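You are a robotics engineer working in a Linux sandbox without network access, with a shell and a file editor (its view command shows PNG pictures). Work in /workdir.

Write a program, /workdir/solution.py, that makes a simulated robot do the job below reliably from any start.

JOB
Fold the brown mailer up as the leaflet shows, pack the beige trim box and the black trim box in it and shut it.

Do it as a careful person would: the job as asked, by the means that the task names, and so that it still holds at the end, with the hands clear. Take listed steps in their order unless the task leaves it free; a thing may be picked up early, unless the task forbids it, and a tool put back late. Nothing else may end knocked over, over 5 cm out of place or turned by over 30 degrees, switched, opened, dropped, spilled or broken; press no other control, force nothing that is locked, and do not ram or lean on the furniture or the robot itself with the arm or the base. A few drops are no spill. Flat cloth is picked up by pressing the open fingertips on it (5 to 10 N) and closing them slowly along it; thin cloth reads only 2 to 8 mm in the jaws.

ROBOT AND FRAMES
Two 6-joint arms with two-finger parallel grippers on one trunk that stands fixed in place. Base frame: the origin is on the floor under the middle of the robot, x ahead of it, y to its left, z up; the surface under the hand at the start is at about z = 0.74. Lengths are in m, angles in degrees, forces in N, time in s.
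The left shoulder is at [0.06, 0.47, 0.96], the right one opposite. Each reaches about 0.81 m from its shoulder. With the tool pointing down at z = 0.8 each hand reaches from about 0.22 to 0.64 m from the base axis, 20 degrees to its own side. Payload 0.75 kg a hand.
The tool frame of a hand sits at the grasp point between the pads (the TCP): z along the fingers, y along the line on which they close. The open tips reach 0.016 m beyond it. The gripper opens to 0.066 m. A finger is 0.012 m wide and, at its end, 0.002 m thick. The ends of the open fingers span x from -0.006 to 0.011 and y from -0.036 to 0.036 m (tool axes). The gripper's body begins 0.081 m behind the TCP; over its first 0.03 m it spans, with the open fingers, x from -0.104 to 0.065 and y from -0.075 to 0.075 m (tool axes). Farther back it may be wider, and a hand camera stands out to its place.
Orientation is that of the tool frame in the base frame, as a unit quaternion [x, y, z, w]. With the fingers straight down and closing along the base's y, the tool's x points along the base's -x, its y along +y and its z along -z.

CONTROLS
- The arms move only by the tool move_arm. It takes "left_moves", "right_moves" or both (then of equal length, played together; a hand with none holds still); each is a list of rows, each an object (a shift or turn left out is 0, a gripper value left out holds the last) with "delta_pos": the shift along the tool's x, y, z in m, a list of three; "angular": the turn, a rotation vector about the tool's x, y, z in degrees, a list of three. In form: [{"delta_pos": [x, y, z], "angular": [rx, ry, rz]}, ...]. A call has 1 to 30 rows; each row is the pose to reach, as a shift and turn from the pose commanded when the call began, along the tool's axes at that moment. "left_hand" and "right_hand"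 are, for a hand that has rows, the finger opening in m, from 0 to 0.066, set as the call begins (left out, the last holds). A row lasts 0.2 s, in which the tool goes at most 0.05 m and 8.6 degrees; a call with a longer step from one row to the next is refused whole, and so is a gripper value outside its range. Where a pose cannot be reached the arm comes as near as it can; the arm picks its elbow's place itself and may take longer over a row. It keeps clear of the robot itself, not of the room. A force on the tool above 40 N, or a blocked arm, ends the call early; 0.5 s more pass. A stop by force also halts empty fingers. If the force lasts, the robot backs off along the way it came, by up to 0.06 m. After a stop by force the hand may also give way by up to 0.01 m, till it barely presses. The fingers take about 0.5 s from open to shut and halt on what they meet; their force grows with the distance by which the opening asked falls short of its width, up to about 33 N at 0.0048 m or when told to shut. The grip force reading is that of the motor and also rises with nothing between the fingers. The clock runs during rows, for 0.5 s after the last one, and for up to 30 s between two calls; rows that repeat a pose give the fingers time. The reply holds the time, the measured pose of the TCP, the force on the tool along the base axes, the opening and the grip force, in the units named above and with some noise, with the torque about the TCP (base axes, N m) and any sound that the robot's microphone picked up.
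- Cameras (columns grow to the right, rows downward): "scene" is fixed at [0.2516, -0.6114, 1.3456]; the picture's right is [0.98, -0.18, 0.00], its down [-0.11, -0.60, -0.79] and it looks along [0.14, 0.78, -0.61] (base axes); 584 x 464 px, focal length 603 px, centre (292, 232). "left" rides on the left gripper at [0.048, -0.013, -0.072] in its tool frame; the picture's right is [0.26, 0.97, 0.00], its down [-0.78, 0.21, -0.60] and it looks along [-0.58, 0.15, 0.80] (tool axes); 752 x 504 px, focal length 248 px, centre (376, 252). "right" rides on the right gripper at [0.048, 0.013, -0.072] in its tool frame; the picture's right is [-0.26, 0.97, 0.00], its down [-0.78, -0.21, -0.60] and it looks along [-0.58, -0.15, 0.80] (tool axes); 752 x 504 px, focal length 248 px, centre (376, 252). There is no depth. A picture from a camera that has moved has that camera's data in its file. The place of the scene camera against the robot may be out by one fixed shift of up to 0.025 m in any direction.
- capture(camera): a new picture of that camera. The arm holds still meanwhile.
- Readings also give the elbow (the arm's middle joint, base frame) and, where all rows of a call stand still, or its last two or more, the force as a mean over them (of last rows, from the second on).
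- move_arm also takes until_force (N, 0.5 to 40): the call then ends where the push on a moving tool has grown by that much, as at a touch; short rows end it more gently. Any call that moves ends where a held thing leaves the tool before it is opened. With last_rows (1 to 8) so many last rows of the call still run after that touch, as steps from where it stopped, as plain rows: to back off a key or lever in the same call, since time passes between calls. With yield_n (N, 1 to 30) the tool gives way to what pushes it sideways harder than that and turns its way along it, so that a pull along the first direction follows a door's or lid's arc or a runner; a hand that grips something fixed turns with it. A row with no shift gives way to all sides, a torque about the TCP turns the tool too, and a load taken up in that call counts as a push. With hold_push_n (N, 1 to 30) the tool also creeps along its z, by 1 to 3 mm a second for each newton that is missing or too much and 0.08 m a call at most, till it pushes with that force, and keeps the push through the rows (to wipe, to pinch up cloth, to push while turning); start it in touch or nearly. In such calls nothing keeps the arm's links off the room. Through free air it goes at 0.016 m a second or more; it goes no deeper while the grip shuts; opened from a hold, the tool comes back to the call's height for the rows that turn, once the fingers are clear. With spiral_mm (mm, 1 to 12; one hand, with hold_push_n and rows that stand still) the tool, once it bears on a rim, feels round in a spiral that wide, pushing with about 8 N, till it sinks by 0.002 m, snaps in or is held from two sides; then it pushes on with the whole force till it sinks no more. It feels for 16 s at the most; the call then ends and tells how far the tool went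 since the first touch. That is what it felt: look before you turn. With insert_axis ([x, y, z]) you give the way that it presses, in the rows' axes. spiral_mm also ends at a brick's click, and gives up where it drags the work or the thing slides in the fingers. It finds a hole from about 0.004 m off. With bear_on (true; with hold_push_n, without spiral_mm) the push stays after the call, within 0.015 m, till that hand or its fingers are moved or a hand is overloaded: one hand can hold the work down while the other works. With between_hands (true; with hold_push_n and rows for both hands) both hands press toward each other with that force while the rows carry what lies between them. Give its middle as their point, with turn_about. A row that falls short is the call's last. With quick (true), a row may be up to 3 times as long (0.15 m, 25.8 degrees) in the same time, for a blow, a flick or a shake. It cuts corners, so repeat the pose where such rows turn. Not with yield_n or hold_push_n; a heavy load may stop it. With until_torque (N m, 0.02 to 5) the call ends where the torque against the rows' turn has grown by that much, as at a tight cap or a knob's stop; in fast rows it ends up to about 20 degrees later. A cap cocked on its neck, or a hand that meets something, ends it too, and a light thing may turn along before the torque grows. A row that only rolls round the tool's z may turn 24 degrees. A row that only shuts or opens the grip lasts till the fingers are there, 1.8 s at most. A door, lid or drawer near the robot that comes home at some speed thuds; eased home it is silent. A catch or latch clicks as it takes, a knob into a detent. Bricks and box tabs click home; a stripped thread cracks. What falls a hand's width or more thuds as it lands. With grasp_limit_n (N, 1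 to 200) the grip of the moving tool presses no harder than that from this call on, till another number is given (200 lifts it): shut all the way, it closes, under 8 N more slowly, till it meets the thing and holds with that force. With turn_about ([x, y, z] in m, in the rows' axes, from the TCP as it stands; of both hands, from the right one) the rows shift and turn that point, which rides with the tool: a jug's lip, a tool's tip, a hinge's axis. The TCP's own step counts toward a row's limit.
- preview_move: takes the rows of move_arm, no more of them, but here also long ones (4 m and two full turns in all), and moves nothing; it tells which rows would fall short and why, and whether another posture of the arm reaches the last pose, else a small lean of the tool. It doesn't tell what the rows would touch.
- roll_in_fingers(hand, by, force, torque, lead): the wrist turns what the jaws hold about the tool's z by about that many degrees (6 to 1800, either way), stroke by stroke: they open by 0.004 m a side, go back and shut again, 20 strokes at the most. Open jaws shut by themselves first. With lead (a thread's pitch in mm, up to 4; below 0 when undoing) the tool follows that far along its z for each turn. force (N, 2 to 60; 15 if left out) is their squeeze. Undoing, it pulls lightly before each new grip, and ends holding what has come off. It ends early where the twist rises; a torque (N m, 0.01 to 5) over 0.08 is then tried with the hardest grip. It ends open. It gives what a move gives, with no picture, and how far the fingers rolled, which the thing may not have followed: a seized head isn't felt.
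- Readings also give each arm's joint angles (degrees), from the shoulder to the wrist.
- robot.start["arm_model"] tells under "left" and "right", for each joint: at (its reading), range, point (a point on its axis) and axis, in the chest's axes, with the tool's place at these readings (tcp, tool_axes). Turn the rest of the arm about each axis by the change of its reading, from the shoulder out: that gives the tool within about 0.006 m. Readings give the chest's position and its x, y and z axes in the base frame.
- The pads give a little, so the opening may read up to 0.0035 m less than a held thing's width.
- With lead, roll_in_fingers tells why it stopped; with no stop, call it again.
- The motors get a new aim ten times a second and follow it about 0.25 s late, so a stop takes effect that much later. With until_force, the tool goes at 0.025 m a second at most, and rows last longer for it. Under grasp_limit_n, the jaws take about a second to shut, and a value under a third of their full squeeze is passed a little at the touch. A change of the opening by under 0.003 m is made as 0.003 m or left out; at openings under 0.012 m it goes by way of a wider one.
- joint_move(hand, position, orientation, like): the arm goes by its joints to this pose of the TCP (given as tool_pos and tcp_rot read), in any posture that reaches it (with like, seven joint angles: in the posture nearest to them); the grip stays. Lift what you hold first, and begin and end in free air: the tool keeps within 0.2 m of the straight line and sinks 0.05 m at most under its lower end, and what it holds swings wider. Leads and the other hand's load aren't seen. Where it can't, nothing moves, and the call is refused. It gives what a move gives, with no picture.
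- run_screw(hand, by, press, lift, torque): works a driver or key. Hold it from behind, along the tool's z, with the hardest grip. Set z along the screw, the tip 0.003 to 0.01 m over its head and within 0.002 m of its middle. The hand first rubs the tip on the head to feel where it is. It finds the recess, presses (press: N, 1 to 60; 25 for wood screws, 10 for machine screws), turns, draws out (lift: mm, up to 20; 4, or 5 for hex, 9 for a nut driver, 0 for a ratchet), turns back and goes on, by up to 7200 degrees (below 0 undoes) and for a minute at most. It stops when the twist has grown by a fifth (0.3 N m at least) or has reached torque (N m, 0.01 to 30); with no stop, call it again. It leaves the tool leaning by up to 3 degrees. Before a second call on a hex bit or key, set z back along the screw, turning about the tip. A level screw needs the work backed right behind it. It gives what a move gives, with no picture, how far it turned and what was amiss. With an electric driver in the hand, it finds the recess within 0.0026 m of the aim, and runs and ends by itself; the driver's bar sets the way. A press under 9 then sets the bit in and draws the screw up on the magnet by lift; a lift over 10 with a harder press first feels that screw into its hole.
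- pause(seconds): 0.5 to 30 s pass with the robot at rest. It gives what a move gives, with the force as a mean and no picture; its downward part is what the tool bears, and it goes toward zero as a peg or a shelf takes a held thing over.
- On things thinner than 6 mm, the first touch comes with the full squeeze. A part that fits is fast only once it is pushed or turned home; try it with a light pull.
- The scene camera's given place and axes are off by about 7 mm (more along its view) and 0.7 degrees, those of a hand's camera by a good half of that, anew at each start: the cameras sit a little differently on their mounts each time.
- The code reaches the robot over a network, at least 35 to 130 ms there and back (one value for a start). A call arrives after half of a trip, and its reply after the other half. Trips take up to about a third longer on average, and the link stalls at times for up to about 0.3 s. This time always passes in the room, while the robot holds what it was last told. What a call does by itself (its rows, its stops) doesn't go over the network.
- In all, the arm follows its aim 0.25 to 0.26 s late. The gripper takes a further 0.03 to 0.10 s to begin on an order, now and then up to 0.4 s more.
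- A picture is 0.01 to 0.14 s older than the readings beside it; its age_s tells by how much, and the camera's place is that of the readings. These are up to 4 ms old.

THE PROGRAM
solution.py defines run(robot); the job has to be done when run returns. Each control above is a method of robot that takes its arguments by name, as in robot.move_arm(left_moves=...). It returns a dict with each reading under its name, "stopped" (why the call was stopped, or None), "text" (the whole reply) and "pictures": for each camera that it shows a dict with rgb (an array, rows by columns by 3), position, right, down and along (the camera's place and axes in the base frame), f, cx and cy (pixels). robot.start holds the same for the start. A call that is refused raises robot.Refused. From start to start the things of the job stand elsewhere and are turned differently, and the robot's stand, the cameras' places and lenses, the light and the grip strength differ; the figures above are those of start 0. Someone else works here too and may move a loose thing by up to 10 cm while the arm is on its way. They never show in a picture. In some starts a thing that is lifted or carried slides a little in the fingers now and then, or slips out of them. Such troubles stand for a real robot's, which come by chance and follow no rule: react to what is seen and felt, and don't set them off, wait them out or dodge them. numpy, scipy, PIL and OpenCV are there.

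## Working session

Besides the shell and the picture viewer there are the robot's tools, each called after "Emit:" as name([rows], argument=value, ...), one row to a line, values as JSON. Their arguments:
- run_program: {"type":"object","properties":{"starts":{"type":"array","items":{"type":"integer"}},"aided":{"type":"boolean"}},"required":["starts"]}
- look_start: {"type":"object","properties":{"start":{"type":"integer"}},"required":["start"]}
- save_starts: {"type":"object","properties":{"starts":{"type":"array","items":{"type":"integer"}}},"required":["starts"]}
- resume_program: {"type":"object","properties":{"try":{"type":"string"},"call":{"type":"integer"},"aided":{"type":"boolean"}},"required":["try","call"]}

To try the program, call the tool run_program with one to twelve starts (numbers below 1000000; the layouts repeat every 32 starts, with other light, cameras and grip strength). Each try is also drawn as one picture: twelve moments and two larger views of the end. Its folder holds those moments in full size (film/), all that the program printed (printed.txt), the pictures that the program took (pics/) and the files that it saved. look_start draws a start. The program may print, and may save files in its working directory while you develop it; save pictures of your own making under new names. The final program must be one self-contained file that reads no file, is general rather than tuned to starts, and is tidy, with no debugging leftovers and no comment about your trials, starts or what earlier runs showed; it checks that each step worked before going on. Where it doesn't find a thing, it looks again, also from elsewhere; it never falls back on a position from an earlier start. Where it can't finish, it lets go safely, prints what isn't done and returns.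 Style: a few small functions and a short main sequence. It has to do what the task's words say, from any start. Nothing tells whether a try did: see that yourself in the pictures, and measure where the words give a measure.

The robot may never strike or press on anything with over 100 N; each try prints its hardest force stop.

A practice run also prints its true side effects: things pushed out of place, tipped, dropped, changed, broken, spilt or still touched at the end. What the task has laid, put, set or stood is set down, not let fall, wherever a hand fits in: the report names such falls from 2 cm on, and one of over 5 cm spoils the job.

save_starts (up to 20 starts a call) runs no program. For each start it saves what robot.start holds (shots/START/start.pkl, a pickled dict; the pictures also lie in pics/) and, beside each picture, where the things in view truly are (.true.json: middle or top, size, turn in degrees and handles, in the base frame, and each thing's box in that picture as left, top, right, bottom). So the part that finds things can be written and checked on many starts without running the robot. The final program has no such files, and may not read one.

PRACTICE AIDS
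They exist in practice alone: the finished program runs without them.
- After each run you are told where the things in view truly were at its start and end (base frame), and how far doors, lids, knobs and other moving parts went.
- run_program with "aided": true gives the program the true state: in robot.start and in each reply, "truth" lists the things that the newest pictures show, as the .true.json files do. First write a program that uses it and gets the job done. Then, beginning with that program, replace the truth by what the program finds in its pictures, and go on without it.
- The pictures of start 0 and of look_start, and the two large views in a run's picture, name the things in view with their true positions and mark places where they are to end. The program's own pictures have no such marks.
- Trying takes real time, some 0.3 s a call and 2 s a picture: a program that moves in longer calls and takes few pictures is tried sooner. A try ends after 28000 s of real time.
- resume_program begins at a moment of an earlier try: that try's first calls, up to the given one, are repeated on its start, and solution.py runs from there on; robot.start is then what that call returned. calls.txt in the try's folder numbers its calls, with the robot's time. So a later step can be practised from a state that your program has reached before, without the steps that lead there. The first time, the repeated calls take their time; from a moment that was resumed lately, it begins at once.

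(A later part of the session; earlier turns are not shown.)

```bash
cd /workdir; ls; ls src dev; wc src/*; cat mk.sh rs.sh o.sh
```

```text
__pycache__
cal006.pkl
dev
dry.py
fm.pkl
lib.py
mk.sh
mont.py
o.sh
old
opt.py
pics
plot.py
rs.sh
runs
shots
solution.py
src
start0
t1.py
t2.py
t3.py
t4.py
t5.py
t6.py
t7.py
dev:
_state.py
base.py
clear.py
e1.py
e10.py
e11.py
e12.py
e13.py
e14.py
e2.py
e3.py
e4.py
e5.py
e6.py
e7.py
e8.py
e9.py
kin0.py
model.py
prim.py
r.py
seq.py
trk0.py

src:
_state.py
a_geometry.py
b_sight.py
c_arms.py
d_job.py
dbg.py
e_steps.py
x1.py
x2.py
x_cal.py
x_cal2.py
x_srv.py
    1    38 11008 src/_state.py
  177   921  6721 src/a_geometry.py
  179  1067  9043 src/b_sight.py
  237  1216 10861 src/c_arms.py
  124   649  5486 src/d_job.py
  131   636  9233 src/dbg.py
  198  1324  9589 src/e_steps.py
    9    32   587 src/x1.py
   10    34   756 src/x2.py
   21    52  1521 src/x_cal.py
   23    59  1750 src/x_cal2.py
   12    29   692 src/x_srv.py
 1122  6057 67247 total
#!/bin/bash
cd /workdir/src; cat a_geometry.py b_sight.py c_arms.py $(ls d_*.py e_*.py 2>/dev/null) dbg.py "$@" > ../solution.py; python3 -m py_compile ../solution.py
#!/bin/bash
# rs.sh RUN CALL script
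cd /workdir; python3 -c "
import pickle,glob
print('SAVED='+repr(pickle.load(open(glob.glob('runs/$1*/states.pkl')[0],'rb'))[$2]))" > src/_state.py
./mk.sh _state.py $3
#!/bin/bash
# o.sh RUN [from call] [to call]
for d in /workdir/runs/$1*; do echo "--- $d"; awk -v a=${2:-0} -v b=${3:-99999} '/^[#.][0-9]/{n=substr($1,2)+0} n>=a&&n<=b&&!/^\./' $d/out.txt | cut -c1-190; tail -4 $d/printed.txt; done
```

```bash
cd /workdir; cat src/a_geometry.py src/c_arms.py
```

```text
"""Folds the brown mailer, packs the two trim boxes in it and shuts it.

Lengths are in mm, angles in degrees and forces in N. The mailer's frame has its
origin on the table under the middle of the base, u to the right, v towards the
lid and w up. A frame is a 4 x 4 matrix.
"""
from collections import namedtuple
from contextlib import suppress

import cv2
import numpy as np
from scipy.ndimage import map_coordinates
from scipy.optimize import differential_evolution, least_squares
from scipy.spatial.transform import Rotation

TABLE = 740.0
CARD = 2.6
HANDS = ("left", "right")
SIDE = {"left": -1, "right": 1}
OTHER = {"left": "right", "right": "left"}


class Missed(Exception):
    """A try at a step went wrong; it may be tried again."""


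class Stuck(Exception):
    """The job cannot be finished."""


# ---------------------------------------------------------------- geometry

def cos(angle):
    return np.cos(np.radians(angle))


def sin(angle):
    return np.sin(np.radians(angle))


def turn(x=0, y=0, z=0):
    """The rotation matrix of a rotation vector."""
    return cv2.Rodrigues(np.radians([x, y, z]))[0]


def turn_of(axes):
    """The rotation vector of a rotation matrix."""
    return Rotation.from_matrix(axes).as_rotvec(degrees=True)


def frame(origin=(0, 0, 0), axes=np.eye(3)):
    result = np.eye(4)
    result[:3, :3], result[:3, 3] = axes, origin
    return result


def nudge(twist):
    """The frame of a small shift and turn."""
    return frame(twist[:3], turn(*twist[3:]))


def on_table(x, y, yaw):
    return frame((x, y, TABLE), turn(z=yaw))


def place(where, points):
    return np.asarray(points, float) @ where[:3, :3].T + where[:3, 3]


def unit(vectors):
    return vectors / (np.linalg.norm(vectors, axis=-1, keepdims=True) + 1e-9)


# ---------------------------------------------------------------- the arms' kinematics

UPPER_ARM, FOREARM, HAND = np.array([59.55, 0, 300]), 300.0, 199.7


def shoulder(hand):
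    return np.array([60.0, -470 * SIDE[hand], 960])


def chain(hand, joints):
    """The tool's frame, and a point on and the direction of each joint's axis."""
    s = SIDE[hand]
    swing = turn(z=s * joints[0])
    upper = swing @ turn(y=joints[1])
    fore = upper @ turn(y=joints[2])
    twist = fore @ turn(z=s * joints[3])
    bend = twist @ turn(y=joints[4])
    elbow = shoulder(hand) + upper @ UPPER_ARM
    wrist = elbow + fore[:, 2] * FOREARM
    tool = frame(wrist + bend[:, 2] * HAND, bend @ turn(z=s * joints[5]))
    points = [shoulder(hand)] * 2 + [elbow] + [wrist] * 3
    axes = [(0, 0, s), swing[:, 1], swing[:, 1], s * fore[:, 2], twist[:, 1], s * bend[:, 2]]
    return tool, np.array(points), np.array(axes)


def joints_for(hand, tool):
    """The joint angles that give this tool frame, or None if it is out of reach."""
    s, upper = SIDE[hand], np.linalg.norm(UPPER_ARM)
    x, y, z = wrist = place(tool, (0, 0, -HAND)) - shoulder(hand)
    span = np.linalg.norm(wrist)
    if span >= upper + FOREARM:
        return None
    crank = np.arctan2(UPPER_ARM[0], UPPER_ARM[2])
    at_shoulder = np.arccos((upper ** 2 + span ** 2 - FOREARM ** 2) / (2 * upper * span))
    at_elbow = np.arccos((upper ** 2 + FOREARM ** 2 - span ** 2) / (2 * upper * FOREARM))
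    q1, q2, q3 = np.degrees([np.arctan2(y, x), np.arctan2(np.hypot(x, y), z) - at_shoulder - crank,
                             np.pi - at_elbow + crank])
    m = (turn(z=q1) @ turn(y=q2 + q3)).T @ tool[:3, :3]
    q4, q5, q6 = np.degrees([np.arctan2(m[1, 2], m[0, 2]), np.arccos(min(m[2, 2], 1)), np.arctan2(m[2, 1], -m[2, 0])])
    return np.array([s * q1, q2, q3, s * q4, q5, s * q6])


# ---------------------------------------------------------------- the mailer

Panel = namedtuple("Panel", "parent outward crease outline")


def die_cut():
    """The panels of the flat blank; each hangs on its parent by a crease at that distance along outward."""
    def across(half):
        return half + [(-u, v) for u, v in half[::-1]]

    def along(half):
        return half + [(u, -v) for u, v in half[::-1]]

    tuck = [(72.5, 221.7), (72.5, 257), (70.8, 265.3), (66, 272.4), (58.5, 277.3), (50, 279)]
    front = [(85, -54.1), (85, -116.5), (9.5, -116.5), (8.2, -111.7), (4.7, -108.3)]
    wing = [(77, 215), (130, 196), (130, 165), (122.5, 152.5), (112, 140.5), (101, 130), (89, 122.5), (77, 119)]
    ear = [(85, 115), (108, 114), (133.5, 99.5), (133.5, 61), (130, 57), (85, 57)]
    inner = [(158, 51.5), (217.5, 48), (217.5, 39), (221, 37), (221, 20), (217.5, 18)]
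    panels = {"base": Panel(None, None, 0, across([(88.2, 54.1), (88.2, -54.1)])),
              "front": Panel("base", (0, -1), 54.1, across(front)),
              "back": Panel("base", (0, 1), 54.1, across([(85, 117.1), (85, 54.1)])),
              "lid": Panel("back", (0, 1), 117.1, across([(77, 221.7), (77, 117.1)])),
              "tuck": Panel("lid", (0, 1), 221.7, across(tuck))}
    for side, s in SIDE.items():
        for name, parent, crease, outline in (
                ("wing", "lid", 77, wing), ("back ear", "back", 85, ear),
                ("front ear", "front", 85, [(u, -v) for u, v in ear]),
                ("outer", "base", 88.2, along([(88.2, 55), (151.3, 55)])),
                ("top", f"{side} outer", 151.3, along([(151.3, 51.5), (158, 51.5)])),
                ("inner", f"{side} top", 158, along(inner))):
            panels[f"{side} {name}"] = Panel(parent, (s, 0), crease, [(s * u, v) for u, v in outline])
    return panels


PANELS = die_cut()


def folded(angles):
    """Each panel's frame in the mailer's frame, with the creases at these angles."""
    frames = {"base": np.eye(4)}
    for name, panel in list(PANELS.items())[1:]:
        (u, v), angle = panel.outward, angles.get(name, 0)
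        hinge, axes = np.array([u * panel.crease, v * panel.crease, CARD / 2]), turn(v * angle, -u * angle)
        frames[name] = frames[panel.parent] @ frame(hinge - axes @ hinge, axes)
    return frames


def rim_of(outline, spacing=4):
    """Points along an outline, and the way along it at each, so that the inside lies to the left."""
    corners = np.array(outline, np.float32)
    if cv2.contourArea(corners, oriented=True) < 0:
        corners = corners[::-1]
    points, ways = [], []
    for a, b in zip(corners, np.roll(corners, -1, axis=0)):
        count = int(np.linalg.norm(b - a) / spacing)
        points += [(*(a + (b - a) * (i + 0.5) / count), CARD / 2) for i in range(count)]
        ways += [(*unit(b - a), 0)] * count
    return np.array(points), np.array(ways)


RIMS = {name: rim_of(panel.outline) for name, panel in PANELS.items()}
FACES = {name: np.array([[(u, v, w) for u, v in panel.outline] for w in (0, CARD)]) for name, panel in PANELS.items()}


# ---------------------------------------------------------------- moving

STIFFNESS = np.array([80, 230, 235, 50, 70, 28.0])  # of the joints, in N m / rad
FRICTION = np.array([0.27, 0.1, 0.45, 0.17, 0.18, 0.33])  # by how much each joint trails its aim
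LOAD_FRICTION = np.array([0, 0.085, 0, 0, 0, 0])  # and how that grows with each N m that it bears
DOWN = np.array([[0, -1, 0], [-1, 0, 0], [0, 0, -1.0]])
NO_PUSH = (0, 0, 0)
OPEN = 66

# A fingertip's place, the tool's axes, the push to exert, and how far along the tool's y that fingertip lies.
Goal = namedtuple("Goal", "point axes push y", defaults=(NO_PUSH, 0))


def tilted(lean=0, pitch=0, roll=0, swing=0):
    """Tool axes in the mailer's frame: the wrist leans to +u and pitches to -v; unrolled, the jaws shut along u."""
    return turn(z=swing) @ turn(x=pitch) @ turn(y=lean) @ DOWN @ turn(z=roll)


def fingertip(y=0):
    return np.array([2.5, y, 16])


def tool_at(goal):
    return frame(goal.point - goal.axes @ fingertip(goal.y), goal.axes)


def moved(where, goal):
    return Goal(place(where, goal.point), where[:3, :3] @ goal.axes, where[:3, :3] @ goal.push, goal.y)


def shifted(goal, u=0, v=0, w=0, push=NO_PUSH):
    return Goal(np.add(goal.point, (u, v, w)), goal.axes, push, goal.y)


def weight_moments(hand, joints):
    """The moment of the arm's own weight about each joint, in N m."""
    tool, points, axes = chain(hand, joints)
    masses = ((0.9, points[2], 2), (0.5, points[3], 3), (0.7, place(tool, (-15, 0, -105)), 6))
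    return sum(0.00981 * kg * np.cross(at - points, axes)[:, 2] * (np.arange(6) < count) for kg, at, count in masses)


class Arm:
    """One arm: what is known of its errors, and where it was last sent."""

    def __init__(self, hand, start):
        self.hand, self.reading = hand, start
        self.zero = np.zeros(6)  # true joint angles less those read
        self.mount = np.linalg.inv(self.read_tool()) @ camera_of(start["pictures"][hand])
        self.servo = np.tile([0, -0.4, 1], (6, 1))  # for each joint: offset, share of the weight, scale of the friction
        self.doubt = np.tile(np.diag([0.25, 0.15, 0.25]) ** 2, (6, 1, 1))
        self.heading = np.zeros(6)
        self.restart()

    def restart(self):
        self.sent, self.joints = self.read_tool(), self.read_joints()
        self.give, self.push = np.zeros(6), np.zeros(3)

    def read_tool(self):
        axes = Rotation.from_quat(self.reading[f"{self.hand}_tcp_rot"]).as_matrix()
        return frame(np.array(self.reading[f"{self.hand}_tool_pos"]) * 1000, axes)

    def read_joints(self):
        return np.delete(self.reading[f"{self.hand}_joint angles"], 2)

    def opening(self):
        return self.reading[f"{self.hand}_opening"] * 1000

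    def tool(self):
        return chain(self.hand, self.read_joints() + self.zero)[0]

    def aim(self):
        return chain(self.hand, self.joints + self.zero)[0]

    def solve(self, tool):
        joints = joints_for(self.hand, tool)
        if joints is None:
            raise Missed(f"the {self.hand} hand cannot reach")
        return joints - self.zero

    def between(self, goal, share):
        """The goal that lies this share of the way from the present aim to another."""
        aim = self.aim()
        axes = aim[:3, :3] @ turn(*turn_of(aim[:3, :3].T @ goal.axes) * share)
        point = place(aim, fingertip(goal.y))
        return Goal(point + (goal.point - point) * share, axes, self.push + (goal.push - self.push) * share, goal.y)

    def rows_needed(self, goal, step):
        aim = self.aim()
        distance = np.linalg.norm(goal.point - place(aim, fingertip(goal.y)))
        angle = np.linalg.norm(turn_of(aim[:3, :3].T @ goal.axes))
        return max(distance / step, angle / 6, np.linalg.norm(goal.push - self.push) / 3.5)

    def lag_terms(self):
        load = weight_moments(self.hand, self.joints)
        friction = self.heading * (FRICTION + LOAD_FRICTION * abs(load))
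        return np.column_stack([np.ones(6), np.degrees(load / STIFFNESS), friction])

    def learn(self):
        """Learns from where the joints came to rest in free air (a Kalman filter for each)."""
        terms = self.lag_terms()
        self.doubt[:, 0, 0] += 0.1 ** 2
        spread = np.einsum("jab,jb->ja", self.doubt, terms)
        gain = spread / (np.sum(spread * terms, axis=1, keepdims=True) + 0.15 ** 2)
        self.servo = self.servo + gain * np.clip(self.joints - self.read_joints(), -1.2, 1.2)[:, None]
        self.doubt = self.doubt - gain[:, :, None] * spread[:, None]
        self.joints = self.read_joints()

    def command(self, goal):
        """Advances the aim to a goal, and gives the pose to send for it, allowing for softness and friction."""
        joints = self.solve(tool_at(goal))
        _, points, axes = chain(self.hand, joints + self.zero)
        give = np.degrees(np.cross(axes, goal.point - points) @ goal.push / 1000 / STIFFNESS)
        self.heading = np.clip(self.heading + (joints + give - self.joints - self.give) / 0.12, -1, 1)
        self.joints, self.give, self.push = joints, give, goal.push
        return chain(self.hand, joints + give + np.sum(self.servo * self.lag_terms(), axis=1))[0]


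class Robot:
    """Both arms. Goals are given in the frame `where`, which is the mailer's once that is found."""

    def __init__(self, robot):
        self.robot, self.where, self.clicks = robot, on_table(0, 0, -90), 0
        self.arms = {hand: Arm(hand, robot.start) for hand in HANDS}

    def call(self, control, **arguments):
        reply = getattr(self.robot, control)(**arguments)
        self.clicks += reply["text"].count("click")
        for arm in self.arms.values():
            arm.reading = reply
        return reply

    def anchor(self):
        """Makes the commanded poses, from which all rows are counted, the measured ones."""
        for hand, arm in self.arms.items():
            arm.restart()
            with suppress(self.robot.Refused):
                self.call("joint_move", hand=hand, position=list(arm.sent[:3, 3] / 1000),
                          orientation=list(Rotation.from_matrix(arm.sent[:3, :3]).as_quat()),
                          like=list(arm.reading[f"{hand}_joint angles"]))

    def pause(self, seconds=1):
        self.call("pause", seconds=seconds)

    def picture(self, hand):
        arm = self.arms[hand]
        return View(self.robot.capture(camera=hand)["pictures"][hand], arm.tool() @ arm.mount)

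    def tip(self, hand, y=0):
        """Where a fingertip truly is."""
        return place(np.linalg.inv(self.where) @ self.arms[hand].tool(), fingertip(y))

    def aim(self, hand, y=0):
        """The goal that a hand was last sent to, without its push."""
        aim = np.linalg.inv(self.where) @ self.arms[hand].aim()
        return Goal(place(aim, fingertip(y)), aim[:3, :3], NO_PUSH, y)

    def within_reach(self, hand, goal):
        """The goal, with the wrist leant towards the shoulder as far as is needed to reach it."""
        home = place(np.linalg.inv(self.where), shoulder(hand))
        axis = unit(np.cross((0, 0, 1), home - goal.point))
        for angle in range(0, 46, 2):
            leant = goal._replace(axes=turn(*axis * angle) @ goal.axes)
            if np.linalg.norm(place(tool_at(leant), (0, 0, -HAND)) - home) < 580:
                break
        return leant

    def send(self, poses, opening=None, grip=200):
        arguments = {} if opening is None else {"grasp_limit_n": grip}
        for hand, part in poses.items():
            steps = np.linalg.inv(self.arms[hand].sent) @ part
            arguments[f"{hand}_moves"] = [{"delta_pos": list(step[:3, 3] / 1000), "angular": list(turn_of(step[:3, :3]))}
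                                          for step in steps]
            if opening is not None:
                arguments[f"{hand}_hand"] = min(opening, OPEN) / 1000
        reply = self.call("move_arm", **arguments)
        if reply["stopped"]:
            self.anchor()
            raise Missed(reply["stopped"])
        for hand, part in poses.items():
            self.arms[hand].sent = part[-1]

    def play(self, paths, step=30, **jaws):
        """Leads one or both hands in straight lines through their goals."""
        poses = {hand: [] for hand in paths}
        for goals in zip(*paths.values()):
            legs = [(self.arms[hand], moved(self.where, goal)) for hand, goal in zip(paths, goals)]
            count = int(max(arm.rows_needed(goal, step) for arm, goal in legs) + 0.999) or 1
            for arm, goal in legs:
                poses[arm.hand] += [arm.command(g) for g in [arm.between(goal, (i + 1) / count) for i in range(count)]]
        for first in range(0, max(map(len, poses.values())), 30):
            self.send({hand: poses[hand][first:first + 30] for hand in paths}, **jaws)

    def move(self, hand, *goals, **options):
        self.play({hand: goals}, **options)

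    def jaws(self, hand, opening, grip=200):
        self.send({hand: [self.arms[hand].sent]}, opening, grip)

    def reach(self, hand, goal, **options):
        """Goes straight to a goal in free air, and corrects until the fingertip is there."""
        arm = self.arms[hand]
        learnt = arm.servo.copy()
        for allowed in (1.8, 1.8, 2.5, 5):
            self.move(hand, goal, goal, **options)
            arm.learn()
            if np.linalg.norm(self.tip(hand, goal.y) - goal.point) < allowed:
                return
        arm.servo = learnt
        raise Missed(f"the {hand} hand is held up")

    def travel(self, hand, *goals, **options):
        """Goes through free air, turning each joint evenly from goal to goal."""
        arm, way, back = self.arms[hand], [], np.linalg.inv(self.where)
        joints = arm.joints
        for goal in goals:
            target = arm.solve(tool_at(moved(self.where, goal)))
            for share in np.linspace(0, 1, int(abs(target - joints).max() / 4) + 2)[1:]:
                tool = back @ chain(hand, joints + (target - joints) * share + arm.zero)[0]
                way.append(Goal(place(tool, fingertip()), tool[:3, :3]))
            joints = target
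        self.move(hand, *way, way[-1], step=35, **options)
        arm.learn()

    def press(self, hand, goal, force, above=60):
        """Comes down on a place with the shut fingers and stays pressing on it."""
        goal = self.within_reach(hand, goal)
        self.travel(hand, shifted(goal, w=above), opening=0)
        self.reach(hand, shifted(goal, w=10))
        self.move(hand, shifted(goal, w=-1), step=3)
        self.move(hand, shifted(goal, push=(0, 0, -force)))

    def lift(self, hand, height=100):
        """Takes the push off and rises straight to a height."""
        here = self.aim(hand)._replace(point=self.tip(hand))
        self.move(hand, shifted(here, w=2), shifted(here, w=max(height - here.point[2], 5)))
```

```bash
cd /workdir; cat src/d_job.py src/e_steps.py; cat src/x2.py src/x1.py
```

```text
# ---------------------------------------------------------------- keeping track

FLAT = dict.fromkeys(CREASES, 0.0)
CAMERA_SLACK = [1.5] * 3 + [0.3] * 3
# From where each hand looks at the flat blank to learn its errors: lean, pitch, roll, distance and the v aimed at.
SURVEY = ((0, 0, 0, 190, 40), (0, 25, 0, 170, 20), (25, -12, 30, 170, 60), (50, 15, 0, 180, 0), (50, 15, -90, 180, 30),
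          (20, 0, -90, 170, 40), (10, 15, -135, 170, 20), (35, 10, 45, 160, -20), (40, 5, -45, 140, 30),
          (0, 0, -45, 130, 30), (15, 22, -90, 140, 20))
Sighting = namedtuple("Sighting", "hand joints camera whitener")


class Job(Robot):
    """The robot together with what it knows of the mailer and the table."""

    def __init__(self, robot):
        super().__init__(robot)
        self.mailer = dict(FLAT, x=340.0, y=100.0, yaw=-90.0)

    def believe(self, state):
        self.mailer = state
        self.where = on_table(state["x"], state["y"], state["yaw"])

    def square(self, goal):
        """A goal given as if the mailer lay square before the robot."""
        square = on_table(np.clip(self.mailer["x"], 330, 375), self.mailer["y"], -90)
        return moved(np.linalg.inv(self.where) @ square, goal)

    def park(self, hand, *by_way_of):
        """Takes a hand to where it is out of the way and sees the whole mailer."""
        s = SIDE[hand]
        self.travel(hand, *by_way_of, self.square(Goal((s * 210, -70, 230), tilted(s * 15, 30, 0, s * 40))))

    def views(self, hands=HANDS):
        for hand in hands:
            self.jaws(hand, OPEN)
        return [self.picture(hand) for hand in hands]

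    def look(self, hands=HANDS, **spread):
        """Finds the mailer anew from parked hands."""
        spread = dict(x=15, y=15, yaw=5, **dict.fromkeys(CREASES, 3))
        views = self.views(hands)
        guess = dict(self.mailer, **self.robot.true)
        match = Match(views, guess, spread, CAMERA_SLACK).refine()
        self.believe(dict(guess, **{k: match.state()[k] for k in ("x", "y", "yaw")}))
        self.robot.looked(match)

    def on(self, panel, u, v, w=0, **angles):
        """Where a point of the flat blank lies now, or with some creases at other angles."""
        return place(folded({**self.mailer, **angles})[panel], (u, v, w))


def come_forward(job):
    """Brings both hands from wherever they start to before the robot."""
    job.anchor()
    for hand in HANDS:
        here = job.aim(hand)
        if here.point[0] > 250 and hand == "right":
            job.move(hand, *[Goal((u, 215, 260), here.axes) for u in (here.point[0], 200)])
    for hand in HANDS:
        job.park(hand)


def find_blank(job):
    views = job.views()
    match = Match(views, job.mailer, dict(x=60, y=100, yaw=25), [1.5] * 6).search()
    job.believe(match.state())


def sight_blank(job, hand):
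    """Where a hand's camera is against the flat blank, if the blank shows well."""
    job.pause(0.5)
    match = Match([job.picture(hand)], job.mailer, {}, [20] * 3 + [4] * 3)
    for start in (match.scan, match.search):
        start().refine((30, 20, 12, 12, 7, 7, 4, 4, 3, 3, 2, 2))
        if match.share > 0.8 and match.count > 70:
            doubt = np.linalg.inv(match.weight)[-6:, -6:] + np.diag([0.3] * 3 + [0.06] * 3) ** 2
            return [Sighting(hand, job.arms[hand].read_joints(), np.linalg.inv(job.where) @ match.camera(0, match.best),
                             np.linalg.inv(np.linalg.cholesky(doubt)))]
    return []


def fit_errors(job, sightings):
    """Fits the blank's place and each arm's joint and camera errors; True if they explain the sightings."""
    usual = np.tile([3] * 6 + [4] * 3 + [0.3] * 3, 2)

    def misfit(values):
        errors, back = dict(zip(HANDS, values[3:].reshape(2, 12))), np.linalg.inv(on_table(*values[:3]))
        parts = []
        for hand, joints, camera, whitener in sightings:
            tool = chain(hand, joints + errors[hand][:6])[0]
            gap = np.linalg.inv(camera) @ back @ tool @ job.arms[hand].mount @ nudge(errors[hand][6:])
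            parts.append(whitener @ np.concatenate([gap[:3, 3], turn_of(gap[:3, :3])]))
        return np.concatenate(parts + [values[3:] / usual])

    start = np.concatenate([[job.mailer[name] for name in STATE[:3]], np.zeros(24)])
    fit = least_squares(misfit, start, loss="soft_l1", f_scale=2)
    job.robot.fitted(fit, sightings)
    if np.percentile(abs(fit.fun), 90) > 4:
        return False
    for arm, errors in zip(job.arms.values(), fit.x[3:].reshape(2, 12)):
        arm.zero, arm.mount = errors[:6], arm.mount @ nudge(errors[6:])
    job.believe(dict(job.mailer, **dict(zip(STATE, fit.x[:3]))))
    return True


def calibrate(job):
    """Learns where the fingertips and cameras truly are, from pictures of the flat blank."""
    for _ in range(3):
        find_blank(job)
        for hand in HANDS:
            job.park(hand)
        sightings = []
        for hand, s in SIDE.items():
            for lean, pitch, roll, distance, v in SURVEY:
                axes = tilted(s * lean, pitch, s * roll)
                job.travel(hand, job.within_reach(hand, job.square(Goal((0, v, 0) - distance * axes[:, 2], axes))))
                sightings += sight_blank(job, hand)
            job.park(hand)
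            sightings += sight_blank(job, hand)
        if all(sum(one.hand == hand for one in sightings) >= 7 for hand in HANDS) and fit_errors(job, sightings):
            return
    raise Stuck("the flat mailer was not found")


# ---------------------------------------------------------------- laying the blank square

def drag(job, target):
    """Slides the flat blank towards a place (x, y, yaw) under a fingertip of each hand."""
    start, paths = np.array([job.mailer[name] for name in STATE[:3]]), {}
    for hand, s in SIDE.items():
        spot = min(((s * 150, 25, CARD), (s * 110, 85, CARD), (s * 105, 180, CARD)),
                   key=lambda spot: abs(place(job.where, spot)[0] - 350))
        axes = job.square(Goal(spot, tilted(s * 15))).axes
        job.press(hand, Goal(spot, axes), 5)
        points = [place(np.linalg.inv(job.where) @ on_table(*start + (target - start) * share), spot)
                  for share in np.linspace(0, 1.1, 5)]
        paths[hand] = [job.within_reach(hand, Goal(b, axes, unit(b - a) * 2.5 + (0, 0, -5)))
                       for a, b in zip(points, points[1:])]
    job.play(paths, step=20)
    job.mailer.update(zip(STATE, target))
    for hand in HANDS:
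        job.lift(hand, 60)
        job.park(hand)


# ---------------------------------------------------------------- front and back walls

def prick_up(job, hand, edge, v, press, grip, angle):
    """Catches a flat panel's edge with one fingertip and tips it up about the other, so that a finger fits under."""
    s = SIDE[hand]
    level = Goal((s * (edge - 45), v, 0), tilted(s * 2.3), NO_PUSH, s * 17)
    job.travel(hand, shifted(level, w=60), opening=OPEN)
    job.reach(hand, shifted(level, w=10))
    job.move(hand, level, step=3)
    job.move(hand, shifted(level, w=2, push=(0, 0, -press)))
    job.jaws(hand, 0, grip)
    opening = job.arms[hand].opening()
    pivot = job.aim(hand, s * opening / 2)
    tipped = pivot._replace(axes=tilted(s * (2.3 - angle)), push=(0, 0, -press))
    job.move(hand, tipped)
    job.pause()
    job.move(hand, shifted(tipped, w=2), opening=opening + 4)
    job.move(hand, shifted(pivot, w=45))


def slip_under(job, e, swing, holder):
    """Holds the base down and slips a left finger under the ear and on under the back (e = 1) or front wall."""
    axes = tilted(-60, 0, 0, swing)
    job.travel("left", Goal((-170, e * 92, 45), axes, NO_PUSH, 33), opening=OPEN)
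    job.press("right", holder, 25)
    job.reach("left", Goal((-142, e * 92, 10), axes, NO_PUSH, 33))
    job.move("left", Goal((-110, e * 95, 5), axes, NO_PUSH, 33), step=8)
    job.move("left", *[Goal((u, e * 96, w), axes, (push, 0, 0), 33)
                       for u, w, push in ((-95, 3, 0), (-87, 3, 2), (-80, 4, 4), (-74, 7, 4))], step=3)


def outside_wall(e, angle, u, r, gap=0):
    """A point r up the back (e = 1) or front wall, gap off its outer face, and the way that folds the wall."""
    inwards = np.array([0, -e * sin(angle), cos(angle)])
    return np.array([u, e * (54.1 + r * cos(angle)), 1.3 + r * sin(angle)]) - inwards * (1.3 + gap), inwards


def lift_back(job):
    def at(angle, u=-75, r=40, force=0):
        point, inwards = outside_wall(1, angle, u, r)
        push = inwards * force + (2 * (force and angle < 50), 0, 0)
        return Goal(point, tilted(-60, 0, angle, -12 * sin(angle) ** 3), push, 33)

    slip_under(job, 1, 0, Goal((10, -10, CARD), tilted(27, 0, -63, -30)))
    job.move("left", *[at(angle, force=3) for angle in (20, 30, 45, 60, 75, 90, 98)], step=4)
    job.pause()
    job.move("left", *[at(angle, -78, 38) for angle in (80, 60, 48)], at(45, -165, 42))
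    job.lift("right")
    job.park("right")
    job.park("left", Goal((-200, 40, 120), tilted(-45)))


def fold_front(job):
    def at(angle, u, lean, swing=0, force=0):
        point, inwards = outside_wall(-1, angle, u, 44, 6 * sin(angle))
        return Goal(point, tilted(-lean, 0, 0, swing), inwards * force + (2 * (force and angle < 50), 0, 0), 33)

    slip_under(job, -1, -8, Goal((45, 20, CARD), tilted(27)))
    sweep = ((20, -74, 60, -8), (30, -73, 60, -6), (45, -72, 58, -2), (60, -72, 55), (75, -72, 52), (88, -72, 50))
    job.move("left", *[at(*key, force=3) for key in sweep], step=4)
    job.move("left", at(60, -72, 50), at(30, -68, 50), at(30, -20, 50))
    job.move("left", *[at(angle, -20, 50, force=4) for angle in (60, 90, 105, 120, 135, 148, 156)], step=6)
    job.pause(8)
    job.move("left", *[at(angle, -20, 50) for angle in (130, 110, 90, 65)], step=10)
    job.move("left", Goal((-60, -88, 90), tilted(-45), NO_PUSH, 33))
    job.lift("right")
    job.park("right")
    job.park("left")


def fold_back(job):
    """Pushes the lid over from behind, then slides down it and folds the back wall well past upright."""
    def at(angle, u, r, gap, lean, pitch=0, force=0):
        point, inwards = outside_wall(1, angle, u, r, gap)
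        return Goal(point, tilted(-lean, pitch), inwards * force)

    job.press("right", Goal((146, 0, CARD), tilted(30, 0, 90)), 22)
    rest = job.mailer["back"]
    job.travel("left", Goal((-190, 0, 130), tilted(-50)), at(rest, -165, 190, 45, 70), opening=0)
    over = [at(65, -45, 190, 15, 68), at(90, -45, 190, 9, 60), at(115, -35, 180, 4, 48), at(130, -25, 150, 2, 38)]
    down = [at(132, -20, 100, 1, 32, -8, 1), at(135, -20, 50, 1, 28, -15, 3), at(146, -20, 45, 1, 28, -10, 5),
            at(156, -20, 45, 1, 28, -5, 8)]
    job.move("left", at(rest, -45, 190, 45, 70), *over, step=15)
    job.move("left", *down, step=8)
    job.pause(8)
    job.move("left", at(135, -20, 50, 1, 28, -15), at(128, -20, 100, 1, 32, -8), *over[:0:-1],
             at(72, -45, 190, 20, 65), at(72, -170, 190, 20, 65), step=20)
    job.park("left", Goal((-200, 0, 170), tilted(-50)))
    job.lift("right")
    job.park("right")


# ---------------------------------------------------------------- ears

def hold_front(job, hand):
    """Pinches the front wall, keeping it upright and the mailer down on the table."""
    s = SIDE[hand]
    grip = Goal((s * 32, job.on("front", 0, -100, CARD / 2)[1], 44), tilted(s * 35, 0, s * 90))
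    job.travel(hand, shifted(grip, s * 120, -10, 130), shifted(grip, s * 35, 0, 60), opening=44)
    job.reach(hand, shifted(grip, s * 18, 0, 32))
    job.move(hand, grip, step=10)
    job.jaws(hand, 0, 20)
    if not 0.5 < job.arms[hand].opening() < 5:
        raise Missed("the front wall is not in the jaws")
    job.move(hand, shifted(grip, w=-1, push=(0, 0, -14)))


def let_go(job, hand):
    s = SIDE[hand]
    job.move(hand, job.aim(hand))
    job.jaws(hand, 30)
    job.move(hand, shifted(job.aim(hand), s * 35, 0, 60))
    job.park(hand, shifted(job.aim(hand), s * 85, -10, 70))


# At each angle of an ear: the fingertip's height up the wall, and the hand's lean, roll and swing.
EAR_SWEEPS = {"back": ((0, 16, 48, -55, 10), (30, 16, 48, -55, 5), (60, 16, 48, -50, -10), (80, 16, 48, -35, -12),
                       (110, 20, 48, -10, -10), (140, 22, 50, 0, -12), (165, 22, 54, 0, -22)),
              "front": ((0, 28, 36, 90, 0), (90, 26, 42, 90, -8), (130, 32, 36, 90, -6), (165, 40, 30, 90, 0))}


def fold_ear(job, hand, wall):
    """Sweeps an ear well past square, with the hand turned so that it clears the lid's wing."""
    s, e, ear = SIDE[hand], 1 if wall == "back" else -1, f"{hand} {wall} ear"
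    angles, *columns = zip(*EAR_SWEEPS[wall])

    def at(angle, gap, r=37, rise=0, force=0):
        height, lean, roll, swing = (np.interp(angle, angles, column) for column in columns)
        panel = folded({**job.mailer, ear: angle})[ear]
        point = place(panel, (s * (85 + r), e * (54.1 + height + rise), -gap))
        return Goal(point, tilted(s * lean, 0, s * roll, s * swing), panel[:3, 2] * force)

    start = min(job.mailer[ear], 60) - 10
    job.travel(hand, Goal((s * 190, e * 50, 100), at(0, 0).axes), at(start, 16, 60, 40), opening=0)
    job.reach(hand, at(start, 16, 42, 5))
    job.move(hand, *[at(angle, 5, force=2) for angle in np.linspace(start + 10, 168, 12)], step=8)
    job.pause(4)
    job.move(hand, *[at(angle, 7) for angle in (145, 125, 105, 85)], shifted(at(80, 45), w=35), step=15)


def stand_back(job):
    """Pushes the back wall upright again, by the root of the left wing."""
    def at(angle, u=-98, gap=0, force=0):
        point, inwards = outside_wall(1, angle, u, 98, gap + 6)
        return Goal(point, tilted(-62, 0, 30, -25), inwards * force)

    job.travel("left", Goal((-200, 20, 130), tilted(-50)), at(62, -170, 8), opening=0)
    job.move("left", at(62, gap=8), at(75, force=0.5), at(92, force=1), step=10)
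    job.pause()
    job.move("left", at(75), at(75, -170, 10), step=15)
    job.travel("left", Goal((-200, 20, 130), tilted(-50)))


# ---------------------------------------------------------------- side walls

def raise_side(job, hand):
    """Slips the shut fingers under a side flap and stands it up."""
    s = SIDE[hand]

    def at(angle, r, lean, along=0, up=0):
        point = (s * (88 + r * cos(angle) + 2 * sin(angle)), -5, r * sin(angle))
        return Goal(point, tilted(s * lean), (-s * (along * cos(angle) + up * sin(angle)), 0, up * cos(angle)))

    job.travel(hand, Goal((s * 234, -5, 60), tilted(s * 32)), opening=0)
    job.reach(hand, Goal((s * 232, -5, 5), tilted(s * 32)))
    job.move(hand, Goal((s * 215, -5, 4), tilted(s * 32), (-s, 0, 0)), step=6)
    job.move(hand, at(12, 122, 32, 1.5), at(25, 117, 36, 1.5), at(40, 104, 44), at(55, 80, 52), at(70, 60, 55, up=2),
             at(80, 56, 58, up=2), step=8)


def roll(job, hand, keys, finger=-1):
    s = SIDE[hand]
    for u, w, lean, pitch, opening, down, inwards in keys:
        job.move(hand, Goal((s * u, -5, w), tilted(s * lean, pitch), (-s * inwards, 0, -down), finger * s * opening / 2),
                 step=6, opening=opening)
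def main(job):
    h='left'; s=-1; S=lambda:show('left outer','left top','left inner','front','back')
    job.move('right',shifted(job.aim('right'),push=(0,0,-8)))
    for g in (28,20,15,11,0):
        job.move(h,Goal((s*89,-5,17),tilted(0,25),NO_PUSH,-s*max(g,9)/2),opening=g,grip=33); job.pause(.5); S()
    job.move(h,Goal((s*85,-5,17),tilted(0,25),(0,0,-25))); job.pause(); S()
    job.move(h,Goal((s*85,-5,17),tilted(0,25))); job.jaws(h,13); job.pause(); S()
    job.jaws(h,20); job.pause(); S()
    job.move(h,Goal((s*85,-5,52),tilted(0,25))); S(); job.move(h,Goal((s*85,-5,52),tilted(0,25),(0,0,-12)),opening=0,grip=12); job.pause(); S()
    job.move(h,Goal((s*85,-5,55),tilted(0,25)),opening=30); job.move(h,Goal((s*85,-15,100),tilted(0,25))); S()
def main(job):
    come_forward(job); calibrate(job); do(job,lambda j:0)
    target=np.array([350,70,-90.])
    for _ in range(4):
        if np.all(abs(np.array([job.mailer[k] for k in STATE[:3]])-target)<(10,12,4)): break
        do(job,drag,target)
    prick_up(job,'right',217.5,0,22,13,36); job.park('right')
    prick_up(job,'left',217.5,0,22,13,40); prick_up(job,'left',133.5,-80,16,8,38); prick_up(job,'left',133.5,82,16,8,38); job.park('left'); do(job,lambda j:0)
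    do(job,lift_back); do(job,fold_front); do(job,fold_back); do(job,fold_ears,'right'); do(job,fold_ears,'left')
```

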